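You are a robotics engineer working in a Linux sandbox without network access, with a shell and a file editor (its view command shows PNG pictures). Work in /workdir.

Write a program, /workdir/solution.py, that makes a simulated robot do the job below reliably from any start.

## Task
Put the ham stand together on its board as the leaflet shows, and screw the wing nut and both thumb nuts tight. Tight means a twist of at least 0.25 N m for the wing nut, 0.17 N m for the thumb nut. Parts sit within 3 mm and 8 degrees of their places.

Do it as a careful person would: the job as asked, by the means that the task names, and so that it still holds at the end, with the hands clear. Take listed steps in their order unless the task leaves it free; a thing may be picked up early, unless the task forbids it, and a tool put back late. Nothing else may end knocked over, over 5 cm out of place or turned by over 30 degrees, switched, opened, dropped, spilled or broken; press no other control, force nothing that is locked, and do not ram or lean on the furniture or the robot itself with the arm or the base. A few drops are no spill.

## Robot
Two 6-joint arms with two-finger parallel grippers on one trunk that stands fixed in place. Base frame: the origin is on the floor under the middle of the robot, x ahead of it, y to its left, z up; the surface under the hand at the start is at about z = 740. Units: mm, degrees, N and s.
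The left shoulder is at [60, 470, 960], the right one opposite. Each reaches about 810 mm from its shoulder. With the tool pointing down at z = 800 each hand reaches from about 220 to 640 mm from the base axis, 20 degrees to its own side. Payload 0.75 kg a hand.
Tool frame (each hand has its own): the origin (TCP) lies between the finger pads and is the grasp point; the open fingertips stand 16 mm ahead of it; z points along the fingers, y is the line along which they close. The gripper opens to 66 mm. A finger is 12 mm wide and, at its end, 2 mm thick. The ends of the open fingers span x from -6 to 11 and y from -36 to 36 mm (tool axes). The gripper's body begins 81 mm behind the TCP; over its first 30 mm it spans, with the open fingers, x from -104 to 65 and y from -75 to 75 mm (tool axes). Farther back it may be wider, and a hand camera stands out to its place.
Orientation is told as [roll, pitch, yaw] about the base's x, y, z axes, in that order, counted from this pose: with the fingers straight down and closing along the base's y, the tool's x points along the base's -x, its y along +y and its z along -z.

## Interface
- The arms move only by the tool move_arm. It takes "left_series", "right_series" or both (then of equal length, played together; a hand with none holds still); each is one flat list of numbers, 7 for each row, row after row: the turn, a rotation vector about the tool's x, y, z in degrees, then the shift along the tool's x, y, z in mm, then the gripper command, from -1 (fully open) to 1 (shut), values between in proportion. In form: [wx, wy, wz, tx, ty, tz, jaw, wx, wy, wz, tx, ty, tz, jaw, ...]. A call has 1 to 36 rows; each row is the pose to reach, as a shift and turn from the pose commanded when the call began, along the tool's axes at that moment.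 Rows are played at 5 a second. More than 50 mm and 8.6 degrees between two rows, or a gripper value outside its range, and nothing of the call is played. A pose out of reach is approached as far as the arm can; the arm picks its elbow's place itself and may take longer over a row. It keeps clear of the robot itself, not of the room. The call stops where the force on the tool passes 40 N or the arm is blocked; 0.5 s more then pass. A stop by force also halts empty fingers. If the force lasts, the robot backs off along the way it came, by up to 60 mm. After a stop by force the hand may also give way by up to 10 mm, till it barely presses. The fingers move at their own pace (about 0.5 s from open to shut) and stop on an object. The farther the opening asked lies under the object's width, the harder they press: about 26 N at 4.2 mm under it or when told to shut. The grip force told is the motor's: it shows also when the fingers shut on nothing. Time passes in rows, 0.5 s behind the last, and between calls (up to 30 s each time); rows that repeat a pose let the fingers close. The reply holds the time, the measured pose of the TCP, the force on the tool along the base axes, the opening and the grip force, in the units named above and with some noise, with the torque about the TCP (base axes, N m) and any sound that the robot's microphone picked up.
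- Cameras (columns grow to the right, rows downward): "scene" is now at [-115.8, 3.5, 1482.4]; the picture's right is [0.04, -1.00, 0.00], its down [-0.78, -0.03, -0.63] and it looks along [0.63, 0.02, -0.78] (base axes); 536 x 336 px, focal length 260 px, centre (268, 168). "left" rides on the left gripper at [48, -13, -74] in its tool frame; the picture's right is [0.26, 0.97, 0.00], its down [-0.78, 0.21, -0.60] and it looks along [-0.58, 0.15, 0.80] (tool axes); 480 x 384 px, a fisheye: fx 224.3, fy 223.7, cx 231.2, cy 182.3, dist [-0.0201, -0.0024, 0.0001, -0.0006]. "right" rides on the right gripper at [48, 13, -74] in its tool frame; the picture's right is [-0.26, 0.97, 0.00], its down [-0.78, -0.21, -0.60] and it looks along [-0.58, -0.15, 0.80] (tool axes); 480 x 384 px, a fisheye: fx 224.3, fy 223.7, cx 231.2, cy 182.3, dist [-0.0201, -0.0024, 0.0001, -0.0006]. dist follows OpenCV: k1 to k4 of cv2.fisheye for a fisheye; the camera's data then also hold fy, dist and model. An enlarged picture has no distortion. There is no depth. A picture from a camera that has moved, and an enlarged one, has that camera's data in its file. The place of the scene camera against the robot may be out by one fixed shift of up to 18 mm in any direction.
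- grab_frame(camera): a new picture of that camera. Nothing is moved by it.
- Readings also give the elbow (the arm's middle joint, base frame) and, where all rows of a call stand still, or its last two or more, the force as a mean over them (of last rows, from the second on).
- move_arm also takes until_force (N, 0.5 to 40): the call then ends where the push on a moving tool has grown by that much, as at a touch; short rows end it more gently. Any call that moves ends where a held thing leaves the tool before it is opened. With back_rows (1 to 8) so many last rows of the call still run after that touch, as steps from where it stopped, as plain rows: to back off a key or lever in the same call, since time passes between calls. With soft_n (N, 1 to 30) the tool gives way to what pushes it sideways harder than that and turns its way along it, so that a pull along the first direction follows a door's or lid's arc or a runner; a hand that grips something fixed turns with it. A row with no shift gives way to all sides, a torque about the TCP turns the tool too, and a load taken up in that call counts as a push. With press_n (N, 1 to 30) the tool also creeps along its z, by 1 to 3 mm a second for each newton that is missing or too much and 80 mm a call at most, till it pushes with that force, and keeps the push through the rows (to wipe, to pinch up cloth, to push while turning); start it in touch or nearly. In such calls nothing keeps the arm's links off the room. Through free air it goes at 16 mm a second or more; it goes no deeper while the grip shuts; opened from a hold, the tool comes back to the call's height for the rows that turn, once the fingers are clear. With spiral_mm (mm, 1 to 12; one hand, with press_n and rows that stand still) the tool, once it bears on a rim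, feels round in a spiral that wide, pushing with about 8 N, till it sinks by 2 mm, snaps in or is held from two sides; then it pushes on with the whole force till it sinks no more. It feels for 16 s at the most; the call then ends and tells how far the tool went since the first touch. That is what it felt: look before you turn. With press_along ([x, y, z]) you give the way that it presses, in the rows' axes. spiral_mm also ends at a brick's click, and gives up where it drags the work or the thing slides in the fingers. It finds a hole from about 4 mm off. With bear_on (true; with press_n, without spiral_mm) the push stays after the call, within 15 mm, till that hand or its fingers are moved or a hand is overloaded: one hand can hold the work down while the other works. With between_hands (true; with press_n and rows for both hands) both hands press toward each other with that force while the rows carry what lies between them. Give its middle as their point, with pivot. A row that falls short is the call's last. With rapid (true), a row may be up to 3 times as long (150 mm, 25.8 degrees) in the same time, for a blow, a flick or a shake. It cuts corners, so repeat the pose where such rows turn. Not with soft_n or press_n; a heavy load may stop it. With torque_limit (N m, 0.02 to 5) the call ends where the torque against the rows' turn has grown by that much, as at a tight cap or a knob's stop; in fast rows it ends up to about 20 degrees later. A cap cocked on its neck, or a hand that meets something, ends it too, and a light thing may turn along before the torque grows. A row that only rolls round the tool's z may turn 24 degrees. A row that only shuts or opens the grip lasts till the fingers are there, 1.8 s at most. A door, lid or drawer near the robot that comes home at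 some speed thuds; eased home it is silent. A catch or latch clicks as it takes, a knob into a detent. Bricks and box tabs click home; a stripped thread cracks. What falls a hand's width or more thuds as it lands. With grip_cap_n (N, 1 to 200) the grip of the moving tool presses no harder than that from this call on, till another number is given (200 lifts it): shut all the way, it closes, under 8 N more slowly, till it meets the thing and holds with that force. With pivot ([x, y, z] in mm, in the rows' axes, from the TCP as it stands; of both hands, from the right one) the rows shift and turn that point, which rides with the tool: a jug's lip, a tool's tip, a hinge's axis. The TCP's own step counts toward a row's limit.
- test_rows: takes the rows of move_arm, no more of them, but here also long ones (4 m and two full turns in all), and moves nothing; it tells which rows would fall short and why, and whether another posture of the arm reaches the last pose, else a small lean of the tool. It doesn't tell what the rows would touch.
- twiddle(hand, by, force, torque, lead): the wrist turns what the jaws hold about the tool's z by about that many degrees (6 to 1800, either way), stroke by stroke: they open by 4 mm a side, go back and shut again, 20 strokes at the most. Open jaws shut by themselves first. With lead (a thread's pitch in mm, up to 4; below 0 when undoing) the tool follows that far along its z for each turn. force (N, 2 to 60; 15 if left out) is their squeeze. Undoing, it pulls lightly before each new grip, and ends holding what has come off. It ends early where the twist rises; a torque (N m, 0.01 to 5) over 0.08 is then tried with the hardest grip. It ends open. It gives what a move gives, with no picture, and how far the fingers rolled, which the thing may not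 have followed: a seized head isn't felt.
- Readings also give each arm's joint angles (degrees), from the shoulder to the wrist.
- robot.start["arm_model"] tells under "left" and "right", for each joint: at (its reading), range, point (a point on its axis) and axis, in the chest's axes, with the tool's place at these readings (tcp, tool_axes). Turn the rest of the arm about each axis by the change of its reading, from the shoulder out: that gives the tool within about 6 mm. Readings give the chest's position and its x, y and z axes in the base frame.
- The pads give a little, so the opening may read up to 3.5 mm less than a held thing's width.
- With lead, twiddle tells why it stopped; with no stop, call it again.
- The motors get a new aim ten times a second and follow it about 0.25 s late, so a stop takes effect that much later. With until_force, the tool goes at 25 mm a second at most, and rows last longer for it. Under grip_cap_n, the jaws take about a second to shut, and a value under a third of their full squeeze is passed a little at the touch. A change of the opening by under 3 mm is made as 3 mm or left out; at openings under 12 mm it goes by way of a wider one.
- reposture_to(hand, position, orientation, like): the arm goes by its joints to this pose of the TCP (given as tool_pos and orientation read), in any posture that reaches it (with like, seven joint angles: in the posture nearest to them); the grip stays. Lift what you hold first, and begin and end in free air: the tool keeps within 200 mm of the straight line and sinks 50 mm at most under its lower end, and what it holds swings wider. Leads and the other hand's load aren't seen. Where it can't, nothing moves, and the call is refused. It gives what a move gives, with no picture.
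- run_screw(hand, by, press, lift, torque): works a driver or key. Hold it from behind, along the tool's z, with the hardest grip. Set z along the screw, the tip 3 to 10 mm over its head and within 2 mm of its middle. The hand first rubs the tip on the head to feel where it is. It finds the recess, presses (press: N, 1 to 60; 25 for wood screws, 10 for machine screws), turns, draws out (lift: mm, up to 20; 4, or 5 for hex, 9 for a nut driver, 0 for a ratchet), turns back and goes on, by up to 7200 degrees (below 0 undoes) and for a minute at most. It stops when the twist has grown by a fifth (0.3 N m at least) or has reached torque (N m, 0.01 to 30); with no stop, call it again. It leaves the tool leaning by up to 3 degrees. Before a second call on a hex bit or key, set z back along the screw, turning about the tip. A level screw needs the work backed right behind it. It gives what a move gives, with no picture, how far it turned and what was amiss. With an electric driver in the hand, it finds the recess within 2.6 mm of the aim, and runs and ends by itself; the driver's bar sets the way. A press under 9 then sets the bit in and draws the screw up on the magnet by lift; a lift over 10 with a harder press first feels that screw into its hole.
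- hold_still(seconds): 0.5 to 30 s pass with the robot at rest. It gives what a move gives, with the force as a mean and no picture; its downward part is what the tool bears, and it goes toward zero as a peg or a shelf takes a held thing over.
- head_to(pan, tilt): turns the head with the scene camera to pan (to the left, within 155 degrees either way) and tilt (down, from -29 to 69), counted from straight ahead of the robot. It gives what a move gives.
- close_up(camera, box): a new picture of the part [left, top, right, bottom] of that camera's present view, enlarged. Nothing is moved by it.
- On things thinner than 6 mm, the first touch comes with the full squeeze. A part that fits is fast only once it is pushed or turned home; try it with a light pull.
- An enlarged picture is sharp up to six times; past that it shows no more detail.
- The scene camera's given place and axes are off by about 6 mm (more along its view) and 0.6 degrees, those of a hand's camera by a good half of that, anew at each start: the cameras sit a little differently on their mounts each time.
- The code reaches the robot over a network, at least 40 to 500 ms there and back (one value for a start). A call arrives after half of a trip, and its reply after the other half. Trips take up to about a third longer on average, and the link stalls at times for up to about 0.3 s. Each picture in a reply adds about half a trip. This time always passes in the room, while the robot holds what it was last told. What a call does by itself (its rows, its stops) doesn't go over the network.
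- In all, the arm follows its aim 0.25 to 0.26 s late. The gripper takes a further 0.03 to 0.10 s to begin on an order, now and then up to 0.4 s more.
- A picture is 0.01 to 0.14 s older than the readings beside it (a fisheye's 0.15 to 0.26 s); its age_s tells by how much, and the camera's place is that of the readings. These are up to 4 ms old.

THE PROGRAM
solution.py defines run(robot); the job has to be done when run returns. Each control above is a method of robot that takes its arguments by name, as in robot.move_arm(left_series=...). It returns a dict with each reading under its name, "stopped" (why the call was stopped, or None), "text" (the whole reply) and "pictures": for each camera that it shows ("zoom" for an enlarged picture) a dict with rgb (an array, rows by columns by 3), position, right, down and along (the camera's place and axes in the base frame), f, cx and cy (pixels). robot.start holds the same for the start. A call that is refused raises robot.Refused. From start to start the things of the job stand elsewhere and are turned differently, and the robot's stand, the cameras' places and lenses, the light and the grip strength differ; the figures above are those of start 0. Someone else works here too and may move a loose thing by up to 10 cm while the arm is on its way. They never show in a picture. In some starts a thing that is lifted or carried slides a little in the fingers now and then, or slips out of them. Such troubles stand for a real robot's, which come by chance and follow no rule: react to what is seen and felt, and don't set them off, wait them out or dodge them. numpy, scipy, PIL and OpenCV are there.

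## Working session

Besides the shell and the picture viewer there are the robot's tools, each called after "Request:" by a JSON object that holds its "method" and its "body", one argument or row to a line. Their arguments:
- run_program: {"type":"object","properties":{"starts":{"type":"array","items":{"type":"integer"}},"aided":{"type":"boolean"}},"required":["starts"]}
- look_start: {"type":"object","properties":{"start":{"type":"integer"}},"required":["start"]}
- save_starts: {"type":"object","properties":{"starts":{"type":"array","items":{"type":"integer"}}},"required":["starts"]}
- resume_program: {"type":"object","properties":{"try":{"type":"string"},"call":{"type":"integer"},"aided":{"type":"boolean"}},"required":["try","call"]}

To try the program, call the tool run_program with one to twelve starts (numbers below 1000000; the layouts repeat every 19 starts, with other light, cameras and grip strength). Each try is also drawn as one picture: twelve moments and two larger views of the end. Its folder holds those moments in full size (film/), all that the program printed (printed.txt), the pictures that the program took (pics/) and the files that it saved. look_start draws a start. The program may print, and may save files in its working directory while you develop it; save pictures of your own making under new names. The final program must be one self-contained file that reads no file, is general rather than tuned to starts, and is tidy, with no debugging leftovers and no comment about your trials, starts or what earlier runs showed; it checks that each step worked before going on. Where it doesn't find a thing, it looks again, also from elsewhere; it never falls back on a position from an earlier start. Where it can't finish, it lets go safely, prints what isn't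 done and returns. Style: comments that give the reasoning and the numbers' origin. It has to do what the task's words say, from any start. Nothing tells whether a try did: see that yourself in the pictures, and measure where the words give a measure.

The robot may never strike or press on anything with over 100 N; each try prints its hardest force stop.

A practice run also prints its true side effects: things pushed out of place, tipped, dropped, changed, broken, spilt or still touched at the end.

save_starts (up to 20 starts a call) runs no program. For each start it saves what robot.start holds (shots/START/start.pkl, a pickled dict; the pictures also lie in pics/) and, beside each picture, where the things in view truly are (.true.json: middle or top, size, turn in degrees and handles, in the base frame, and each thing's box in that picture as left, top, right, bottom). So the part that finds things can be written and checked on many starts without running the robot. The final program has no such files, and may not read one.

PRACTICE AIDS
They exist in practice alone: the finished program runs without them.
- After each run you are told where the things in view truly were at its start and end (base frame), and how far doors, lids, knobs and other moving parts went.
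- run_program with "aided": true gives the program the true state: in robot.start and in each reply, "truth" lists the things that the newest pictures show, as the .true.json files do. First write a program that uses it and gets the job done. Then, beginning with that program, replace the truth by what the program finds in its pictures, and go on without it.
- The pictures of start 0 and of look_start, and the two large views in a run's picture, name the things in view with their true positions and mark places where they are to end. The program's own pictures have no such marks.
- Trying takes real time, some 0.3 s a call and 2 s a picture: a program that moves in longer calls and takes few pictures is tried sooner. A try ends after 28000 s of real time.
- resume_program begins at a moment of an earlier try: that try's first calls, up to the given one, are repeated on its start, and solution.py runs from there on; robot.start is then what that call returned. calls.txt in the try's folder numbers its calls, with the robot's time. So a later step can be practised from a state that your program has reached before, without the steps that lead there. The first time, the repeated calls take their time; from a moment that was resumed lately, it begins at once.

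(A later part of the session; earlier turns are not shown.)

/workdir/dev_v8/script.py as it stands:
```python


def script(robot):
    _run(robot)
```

```bash
cd /workdir/dev; python3 build.py final; wc -l ../solution.py; cat build.py; awk 'length>125 {print FILENAME": "FNR": "length}' ../solution.py
```

```text
final 2524 lines
unused {'points_on_box', 'run'}
2524 ../solution.py
import sys,glob,re
mode=sys.argv[1] if len(sys.argv)>1 else 'dev'
s=''.join(open(f).read() for f in sorted(glob.glob('/workdir/dev/[a-k]_*.py')))
if mode=='final':
    s=''.join(l for l in s.splitlines(True) if not l.rstrip().endswith('# DEV'))
else:
    s+=open('/workdir/dev/z_dev.py').read()+open(sys.argv[2] if len(sys.argv)>2 else '/workdir/dev/script.py').read()
compile(s,'solution.py','exec')
open('/workdir/solution.py','w').write(s);print(mode,len(s.splitlines()),'lines')
import symtable,builtins
def walk(t):
    yield t
    for c in t.get_children(): yield from walk(c)
top=symtable.symtable(s,'s','exec'); have={x.get_name() for x in top.get_symbols() if x.is_assigned() or x.is_imported() or x.is_namespace()}|set(dir(builtins))
used={x.get_name() for t in walk(top) for x in t.get_symbols() if x.is_referenced() and x.is_global()}
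print('UNDEFINED',used-have) if used-have else 0
if mode=='final': print('unused',{n for n in have-used-set(dir(builtins))})
import re
attrs=set(re.findall(r'(?:self|job|hand|layout|eyes|table|belief)\.([a-z_]+)\(',s)); defs=set(re.findall(r'def ([a-z_]+)',s))
print('no def for',attrs-defs) if attrs-defs else 0
../solution.py: 883: 128
../solution.py: 1424: 126
../solution.py: 1667: 148
../solution.py: 2169: 134
```

```bash
cd /workdir; ls runs | tail -20
```

```text
037_start114
037_start115
037_start116
037_start117
037_start118
037_start119
037_start120
037_start121
038_start122
038_start123
038_start124
038_start125
038_start126
038_start127
038_start128
038_start129
038_start130
038_start131
038_start132
038_start133
```

```bash
cd /workdir; sed -n 1,520p solution.py
```

```text
import collections
import contextlib
import copy
import functools
import itertools

import cv2
import numpy as np
from scipy.sparse.csgraph import dijkstra
from scipy.spatial import ConvexHull
from scipy.spatial.transform import Rotation

DEG = np.pi / 180
UP = np.array([0.0, 0.0, 1.0])
TABLE_Z = 740.0


# ---------------------------------------------------------------------------
# Poses: 4 x 4 matrices, mm and radians
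# ---------------------------------------------------------------------------
def pose(p=(0, 0, 0), R=None):
    T = np.eye(4)
    T[:3, 3] = p
    if R is not None:
        T[:3, :3] = R
    return T


def rot(vector):
    return cv2.Rodrigues(np.asarray(vector, float))[0]


def rotvec(R):
    return Rotation.from_matrix(R[:3, :3]).as_rotvec()


def flat(x=0.0, y=0.0, z=0.0, yaw=0.0):
    """The pose of something that stands upright."""
    return pose((x, y, z), rot(UP * yaw))


def inv(T):
    return pose(-T[:3, :3].T @ T[:3, 3], T[:3, :3].T)


def carry(T, points):
    return np.asarray(points, float) @ T[:3, :3].T + T[:3, 3]


def shifted(T, by):
    return pose(by) @ T


def yaw_of(T):
    return np.arctan2(T[1, 0], T[0, 0])


def tilt_of(T):
    return np.arccos(np.clip(T[2, 2], -1, 1))


def is_fallen(T):
    return tilt_of(T) > 35 * DEG


def norm(v):
    return np.linalg.norm(v, axis=-1)


def between(A, B, share):
    return pose(A[:3, 3] + share * (B[:3, 3] - A[:3, 3]), A[:3, :3] @ rot(share * rotvec(inv(A) @ B)))


def gap(A, B):
    """Distance in mm and angle in degrees between two poses."""
    return norm(A[:3, 3] - B[:3, 3]), norm(rotvec(inv(A) @ B)) / DEG


def adjoint(T):
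    """Takes a small motion (shift, turn) in the axes of T to the base frame."""
    A = np.zeros((6, 6))
    A[:3, :3] = A[3:, 3:] = T[:3, :3]
    A[:3, 3:] = np.cross(T[:3, 3], T[:3, :3].T).T
    return A


def motion_of(point):
    """Takes a small motion in the base frame to the shift of this point."""
    return np.c_[np.eye(3), np.cross(point, np.eye(3))]


def spread(xy, z, tilt, yaw):
    """Six standard deviations of a pose, given in mm and degrees."""
    return np.array([xy, xy, z, tilt * DEG, tilt * DEG, yaw * DEG])


# ---------------------------------------------------------------------------
# Shapes: convex solids (they hide and they collide) and the edges a camera sees
# ---------------------------------------------------------------------------
class Shape:
    """Each edge carries a slack: how far, in mm, it may show off its drawn place."""

    def __init__(self):
        self.solids, self.corners = [], []
        self.lines, self.circles, self.mantles = [], [], []

    def solid(self, points, slack=None):
        """The hull of these points; with a slack, its creases are edges too."""
        points = np.array(points, float)
        hull = ConvexHull(points)
        self.solids.append(np.unique(hull.equations.round(4), axis=0))
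        self.corners.append(points[hull.vertices])
        if slack:
            for i, near in enumerate(hull.neighbors):
                for k, j in enumerate(near):
                    if i < j and hull.equations[i, :3] @ hull.equations[j, :3] < 0.98:
                        self.line(*points[np.delete(hull.simplices[i], k)], slack)

    def box(self, xs, ys, zs, slack=None):
        self.solid(list(itertools.product(xs, ys, zs)), slack)

    def line(self, a, b, slack=0.1):
        self.lines.append([*a, *b, slack])

    def rectangle(self, xs, ys, z, slack=0.1):
        for x in xs:
            self.line((x, ys[0], z), (x, ys[1], z), slack)
        for y in ys:
            self.line((xs[0], y, z), (xs[1], y, z), slack)

    def circle(self, x, y, z, r, slack=0.1):
        self.circles.append((x, y, z, r, slack))

    def post(self, x, y, zs, rs, slack=0.15):
        """An upright cylinder or cone; its outline depends on the viewpoint."""
        rs = np.broadcast_to(rs, 2)
        self.solid([(x + r * np.cos(a), y + r * np.sin(a), z)
                    for z, r in zip(zs, rs) for a in np.arange(12) * np.pi / 6])
        if slack:
            self.mantles.append((x, y, *zs, *rs, slack))

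    def edges(self, eye, step):
        """Points on the edges as seen from eye: place, direction, slack."""
        lines = list(self.lines)
        for x, y, z0, z1, r0, r1, slack in self.mantles:
            d = eye - (x, y, z0)
            lean = (r0 + (r1 - r0) * d[2] / (z1 - z0)) / np.hypot(d[0], d[1])
            for side in (-1, 1) if abs(lean) < 0.9 else ():
                a = np.arctan2(d[1], d[0]) + side * np.arccos(lean)
                c, s = np.cos(a), np.sin(a)
                lines.append([x + r0 * c, y + r0 * s, z0, x + r1 * c, y + r1 * s, z1, slack])
        rows = [np.zeros((0, 7))]
        for line in np.array(lines):
            a, d = line[:3], line[3:6] - line[:3]
            n = int(round(norm(d) / (step * max(1.0, 2 * line[6]))))
            if n:
                t = (np.arange(n)[:, None] + 0.5) / n
                rows.append(np.c_[a + t * d, np.tile([*d / norm(d), line[6]], (n, 1))])
        for x, y, z, r, slack in self.circles:
            n = max(8, int(9 * r / step))
            a = np.arange(n) * 2 * np.pi / n
            c, s, one = np.cos(a), np.sin(a), np.ones(n)
            rows.append(np.c_[x + r * c, y + r * s, z * one, -s, c, 0 * one, slack * one])
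        rows = np.vstack(rows)
        return rows[:, :3], rows[:, 3:6], rows[:, 6]

    def hides(self, eye, points, grown):
        """Which lines of sight pass through the solids, each grown by so many mm."""
        hidden = np.zeros(len(points), bool)
        for planes in self.solids:
            start = planes[:, :3] @ eye + planes[:, 3] - grown
            rate = (points - eye) @ planes[:, :3].T
            t = -start / np.where(abs(rate) < 1e-9, 1e-9, rate)
            enter = np.where(rate <= -1e-9, t, 0).max(1)
            leave = np.where(rate > -1e-9, t, 1).min(1)
            hidden |= enter < np.minimum(leave, 1)
        return hidden

    def distance(self, points):
        """A lower bound of each point's distance from the solids."""
        return np.min([(points @ s[:, :3].T + s[:, 3]).max(1) for s in self.solids], axis=0)


# The parts, in mm, as measured in enlarged pictures. Each has its origin in the
# middle of its underside, z up. All holes are 1 to 1.3 mm wider in radius than
# their pins, except those of the nuts; the pins' tips are tapered by 1 to 1.5 mm.
BOARD_TOP, ROD_TOP = 30.0, 208.0
ROD_X, SOCKET_X, RING_X, GAP_X, PINS_X = -165.0, -80.0, -10.0, 62.0, 150.0
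TRAY_FLOOR = 6.0
HOLDER_FLOOR = 2.0      # the yoke stands in a holder, so high over its tray's floor


def board_shape():
    s = Shape()
    s.box((-219.5, 219.5), (-74.5, 74.5), (2, BOARD_TOP - 0.5), slack=1.0)
    for wall, slack in ((0, 0.1), (2.1, 0.3)):
        s.rectangle((ROD_X - 29.75 + wall, ROD_X + 29.75 - wall), (wall - 24.8, 24.8 - wall), BOARD_TOP + 11, slack)
    for r in (26.1, 31):
        s.circle(RING_X, 0, BOARD_TOP + 6.5, r)
    for x in (PINS_X - 35, PINS_X + 35):
        s.post(x, 0, (BOARD_TOP, BOARD_TOP + 13.7), 3.9)
        s.circle(x, 0, BOARD_TOP + 15.7, 2.45)
    s.post(ROD_X, 0, (BOARD_TOP, ROD_TOP - 3), 3.9)
    s.circle(ROD_X, 0, ROD_TOP, 2.9)
    return s


def cradle_shape():
    s = Shape()
    s.box((-47, 47), (-12.1, 12.1), (0, 10), slack=0.1)
    for k in (-1, 1):
        s.circle(35 * k, 0, 10, 5)
        profile = ((12.1, 9.8), (45.1, 39.5), (47, 36.8), (14, 7.1))
        s.solid([(x, k * y, z) for x in (-22, 22) for y, z in profile], slack=0.15)
    return s


def dish_shape():
    s = Shape()
    s.post(0, 0, (0, 20), (24.3, 29.35))
    for z, r, slack in ((20, 29.35, 0.1), (20, 26.7, 0.1), (0, 24.3, 0.4)):
        s.circle(0, 0, z, r, slack)
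    return s


def upright_shape():
    s = Shape()
    s.box((-25, 25), (-20, 20), (0, 140), slack=0.15)
    for z in (0, 140):
        s.circle(0, 0, z, 5.25)
    for x in (-16, 16):
        s.post(x, 0, (140, 150), 4)
        s.circle(x, 0, 152, 2.5)
    return s


def arm_shape():
    s = Shape()
    s.box((-90, 90), (-20, 20), (0, 20), slack=0.1)
    for x, r in ((-31, 4.6), (-15, 5.1), (1, 4.6)):
        s.circle(x, 0, 20, r)
    s.rectangle((62, 78), (-8, 8), 20, slack=0.3)
    return s


def wing_nut_shape():
    s = Shape()
    s.post(0, 0, (0, 12), 8.5)
    for z, r, slack in ((12, 8.5, 0.1), (12, 4.3, 0.1), (0, 8.5, 0.4), (0, 4.3, 0.1)):
        s.circle(0, 0, z, r, slack)
    profile = ((7, 12), (14, 20), (20.5, 16), (20.5, 9), (16, 5), (7, 3))
    for k in (-1, 1):
        s.solid([(k * x, y, z) for y in (-1.6, 1.6) for x, z in profile], slack=0.4)
    return s


def yoke_shape():
    s = Shape()
    s.box((-6, 6), (-6, 6), (0, 18))
    s.box((-7.6, 7.6), (-42, 42), (18, 26), slack=0.4)
    for y in (-36, 36):
        s.post(0, y, (26, 80), 5.5)
        s.circle(0, y, 80, 5.5)
        s.post(0, y, (80, 102), 3)
        s.circle(0, y, 104, 2.05)
    return s


def holder_shape():
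    s = Shape()
    s.box((-18, 18), (-18, 18), (-HOLDER_FLOOR, 18))
    return s


def bar_shape():
    s = Shape()
    s.box((-48, 48), (-10, 10), (0, 12), slack=0.15)
    for x, z in itertools.product((-36, 36), (0, 12)):
        s.circle(x, 0, z, 4.1)
    return s


def thumb_nut_shape():
    s = Shape()
    s.post(0, 0, (0, 12), 12.3, slack=0.3)
    for z, r, slack in ((12, 12.3, 0.2), (12, 3.2, 0.1), (0, 12.3, 0.4), (0, 3.2, 0.1)):
        s.circle(0, 0, z, r, slack)
    return s


def tray_shape():
    s = Shape()
    s.box((-119, 119), (-99, 99), (0, TRAY_FLOOR))
    for k in (-1, 1):
        s.box((114 * k, 120 * k), (-100, 100), (0, 12))
        s.box((-120, 120), (94 * k, 100 * k), (0, 12))
    s.rectangle((-118, 118), (-98, 98), 12, slack=1.5)
    return s


class Kind:
    """What a part looks like. period: the turn after which it looks the same.
    tint: its colour at the probes against the table's, see View.tints."""

    def __init__(self, name, shape, period, probes, tint, tint_spread=(0.35, 0.07, 0.09)):
        self.name, self.shape, self.period = name, shape, period * DEG
        self.probes, self.tint, self.tint_spread = np.array(probes, float), tint, tint_spread
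        self.corners = np.vstack(shape.corners)
        self.radius, self.height = norm(self.corners[:, :2]).max(), self.corners[:, 2].max()
        self.is_small = self.radius < 25

    def resting(self, tilt):
        """Its pose when tilted by this rotation vector, in degrees: its centre is over the
        origin and its lowest corner on the ground."""
        R = rot(np.radians(tilt))
        return pose((*-R[:2, 2] * self.height / 2, -(self.corners @ R[2]).min()), R)


def ring_of(r, z):
    return [(r * np.cos(a), r * np.sin(a), z) for a in np.arange(6) * np.pi / 3]


METAL = (0.45, 0.09, 0.1)   # bare metal mirrors its surroundings, so its tint varies more
TRAY = Kind("tray", tray_shape(), 180, list(itertools.product((-105, 0, 105), (-85, 85), [6])), (0.1, -0.29, -0.2))
BOARD = Kind("board", board_shape(), 360, list(itertools.product((-205, -80, 70, 205), (-60, 60), [BOARD_TOP])),
             (-0.22, 0.15, 0.16))
CRADLE = Kind("cradle", cradle_shape(), 180, [(-20, 0, 10), (0, 0, 10), (20, 0, 10), (0, 30, 26), (0, -30, 26)],
              (-0.5, -0.08, -0.24), METAL)
DISH = Kind("dish", dish_shape(), 0, ring_of(15, 20), (-0.66, 0.41, 0.08))
UPRIGHT = Kind("upright", upright_shape(), 180, [(0, 0, z) for z in (20, 50, 80, 110)], (-1.2, 0.14, 0.05))
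ARM = Kind("arm", arm_shape(), 360, list(itertools.product((-75, -20, 45), (-12, 12), [20])), (-0.34, 0.16, 0.19))
WING_NUT = Kind("wing nut", wing_nut_shape(), 180, ring_of(6.4, 12), (-0.2, -0.18, -0.25), METAL)
YOKE = Kind("yoke", yoke_shape(), 180, list(itertools.product([0], (-36, 36), (40, 65))), (-0.19, -0.18, -0.14), METAL)
BAR = Kind("clamp bar", bar_shape(), 180, [(x, 0, 12) for x in (-24, -8, 8, 24)], (-0.85, -0.16, -0.32))
THUMB_NUT = Kind("thumb nut", thumb_nut_shape(), 0, ring_of(7.5, 12), (-0.88, 0.15, 0.92), (0.55, 0.12, 0.3))


# ---------------------------------------------------------------------------
# Belief: one Gaussian over small corrections to all poses (a Kalman filter).
# Cameras, arms and parts are all off by more than the holes allow; what counts
# is their relative pose, which the shared covariance keeps exact.
# ---------------------------------------------------------------------------
class Belief:
    def __init__(self):
        self.cov = np.zeros((0, 0))
        self.members = []

    def enrol(self, member, sigma):
        first = len(self.cov)
        self.cov = np.pad(self.cov, (0, len(sigma)))
        member.belief, member.at = self, np.arange(first, len(self.cov))
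        self.cov[member.at, member.at] = np.square(sigma)
        self.members.append(member)

    def save(self):
        return [m.value for m in self.members], self.cov.copy()

    def restore(self, saved, change=None):
        self.cov = saved[1].copy()
        for member, value in zip(self.members, saved[0]):
            member.value = value
            if change is not None:
                member.nudge(change[member.at])

    def fade(self, at, keep, sigma):
        """These states keep only a share of what was known and gain fresh doubt."""
        scale = np.ones(len(self.cov))
        scale[at] = keep
        self.cov *= np.outer(scale, scale)
        self.cov[at, at] += np.square(sigma)

    def measure(self, rows, misses, sigma):
        """A linear measurement: rows @ correction should equal misses."""
        gain = self.cov @ rows.T @ np.linalg.inv(rows @ self.cov @ rows.T + np.diag(np.square(sigma)))
        self.restore(self.save(), gain @ misses)
        self.cov = self.cov - gain @ rows @ self.cov


class Frame:
    """A pose in the belief, given in its parent's axes (no parent: the base)."""
    veil = -0.25    # if it has a shape, that hides just what it covers

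    def __init__(self, belief, value, sigma, parent=None):
        self.value, self.parent = value, parent
        belief.enrol(self, sigma)

    def nudge(self, d):
        self.value = self.value @ pose(d[:3], rot(d[3:]))

    @property
    def T(self):
        return self.parent.T @ self.value if self.parent else self.value

    def jacobian(self):
        """The frame's small motion in the base frame for each state."""
        J = self.parent.jacobian() if self.parent else np.zeros((6, len(self.belief.cov)))
        J[:, self.at] += adjoint(self.T)
        return J

    def loosen(self, sigma, about=None):
        """Add doubt along the frame's own axes, or those of a pose in its parent."""
        A = np.eye(6) if about is None else adjoint(inv(self.value) @ about)
        self.belief.cov[np.ix_(self.at, self.at)] += A * np.square(sigma) @ A.T

    def doubt(self, other, point):
        """The largest standard deviation of a point of this frame against another frame."""
        J = motion_of(point) @ (self.jacobian() - other.jacobian())
        return np.sqrt(max(0.0, np.linalg.eigvalsh(J @ self.belief.cov @ J.T)[-1]))

    def put(self, T, sigma, parent=None):
        """Forget the old pose: the frame is about at T in this parent."""
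        self.value, self.parent = T, parent
        self.belief.fade(self.at, 0.0, sigma)

    def turn(self, yaw):
        """Turn the frame's own axes about z."""
        self.value = self.value @ flat(yaw=yaw)
        A = np.eye(len(self.belief.cov))
        A[np.ix_(self.at, self.at)] = adjoint(flat(yaw=-yaw))
        self.belief.cov = A @ self.belief.cov @ A.T

    def ride(self, parent):
        """Stay where it is, but go with another parent from now on."""
        T, J = self.T, self.jacobian()
        self.value, self.parent = (inv(parent.T) @ T if parent else T), parent
        A = np.eye(len(self.belief.cov))
        A[self.at] = adjoint(inv(T)) @ (J - parent.jacobian() if parent else J)
        self.belief.cov = A @ self.belief.cov @ A.T


# ---------------------------------------------------------------------------
# Pictures, and fitting the shapes' edges to them
# ---------------------------------------------------------------------------
BINS = 8            # edge directions told apart in the coarse search
HALF_EDGE = 0.035   # brightness step per pixel, relative, that counts as half an edge
STRAIN_COST = 0.003 # a fit three standard deviations off the belief has to match 3 % more edges


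def camera_pose(picture):
    R = np.c_[picture["right"], picture["down"], picture["along"]]
    return pose(picture["position"], Rotation.from_matrix(R).as_matrix())


class View:
    """A picture with its lens and the Frame of the camera that took it."""

    def __init__(self, picture, camera):
        self.camera = camera
        self.f = np.array([picture["f"], picture.get("fy", picture["f"])])
        self.centre = np.array([picture["cx"], picture["cy"]]) - 0.5
        self.fisheye = picture["dist"] if picture.get("model") == "fisheye" else None
        self.rgb = cv2.GaussianBlur(picture["rgb"].astype(np.float32), (0, 0), 0.8)
        self.size = np.array(self.rgb.shape[1::-1])
        self.responses = {}

    def pixels(self, points):
        """Points in the camera's axes to columns and rows."""
        xy, z = points[..., :2], points[..., 2:]
        if self.fisheye is None:
            return self.centre + self.f * xy / np.maximum(z, 1.0)
        r = norm(xy)[..., None] + 1e-9
        angle = np.minimum(np.arctan2(r, z), 1.5)
        bent = angle * (1 + sum(k * angle ** (2 * i + 2) for i, k in enumerate(self.fisheye)))
        return self.centre + self.f * bent * xy / r

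    def project(self, points):
        return self.pixels(carry(inv(self.camera.T), points))

    def contains(self, uv, margin=4):
        inside = ((uv > margin) & (uv < self.size - 1 - margin)).all(-1)
        if self.fisheye is not None:    # the lens's circle ends at about one radian
            inside &= norm((uv - self.centre) / self.f) < 0.98
        return inside

    def colour(self, uv):
        grid = uv.reshape(len(uv), -1, 2).astype(np.float32)
        found = cv2.remap(self.rgb, grid, None, cv2.INTER_LINEAR, borderMode=cv2.BORDER_REPLICATE)
        return found.reshape(*uv.shape[:-1], 3)

    def response(self, reach):
        """For each direction, how well an edge shows within reach pixels, 0 to 1."""
        if 0 not in self.responses:
            gx, gy = (cv2.Sobel(self.rgb, cv2.CV_32F, *d, scale=1 / 8) for d in ((1, 0), (0, 1)))
            xx, yy, xy = (cv2.blur((a * b).sum(2), (3, 3)) for a, b in ((gx, gx), (gy, gy), (gx, gy)))
            step = np.sqrt(np.hypot(xx - yy, 2 * xy)) / (self.rgb.mean(2) + 25)
            angle = 0.5 * np.arctan2(2 * xy, xx - yy)
            self.responses[0] = np.array([
                step ** 2 / (step ** 2 + (1.5 * HALF_EDGE) ** 2) * np.cos(angle - np.float32(b * np.pi / BINS)) ** 8
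                for b in range(BINS)])
        if reach not in self.responses:
            disc = cv2.getStructuringElement(cv2.MORPH_ELLIPSE, (2 * reach + 1,) * 2)
            self.responses[reach] = np.array([
                cv2.blur(cv2.dilate(r, disc), (reach | 1,) * 2) for r in self.responses[0]])
        return self.responses[reach]

    def score(self, uv, normals, reach):
        """The edge response under points (..., n, 2), for each point."""
        bins = np.round(np.arctan2(normals[:, 1], normals[:, 0]) * BINS / np.pi).astype(int) % BINS
        u, v = np.moveaxis(np.clip(np.round(uv), 0, self.size - 1).astype(int), -1, 0)
        return self.response(reach)[bins, v, u]

    def crossings(self, uv, normals, reach):
        """Edges met along each normal: their offsets and their strengths, 0 to 1."""
        t = np.arange(-reach - 2, reach + 3)
        along = normals[:, None, ::-1] * (1, -1)
        line = uv[:, None] + t[:, None] * normals[:, None]
        profile = sum(self.colour(line + s * along) for s in (-1.5, 0, 1.5)) / 3
        slope = norm(profile[:, 2:] - profile[:, :-2]) / 2
        a, b, c = slope[:, :-2], slope[:, 1:-1], slope[:, 2:]
        peak = (b > a) & (b >= c)
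        offset = t[2:-2] + np.where(peak, 0.5 * (a - c) / np.minimum(a - 2 * b + c, -1e-6), 0)
        step = b / (profile[:, 2:-2].mean(2) + 25)
        return offset, peak * step ** 3 / (step ** 3 + HALF_EDGE ** 3)


class Sighting:
    """The edge points of one thing that one view should show."""

    def __init__(self, view, thing, blockers):
        self.view, self.thing = view, thing
```

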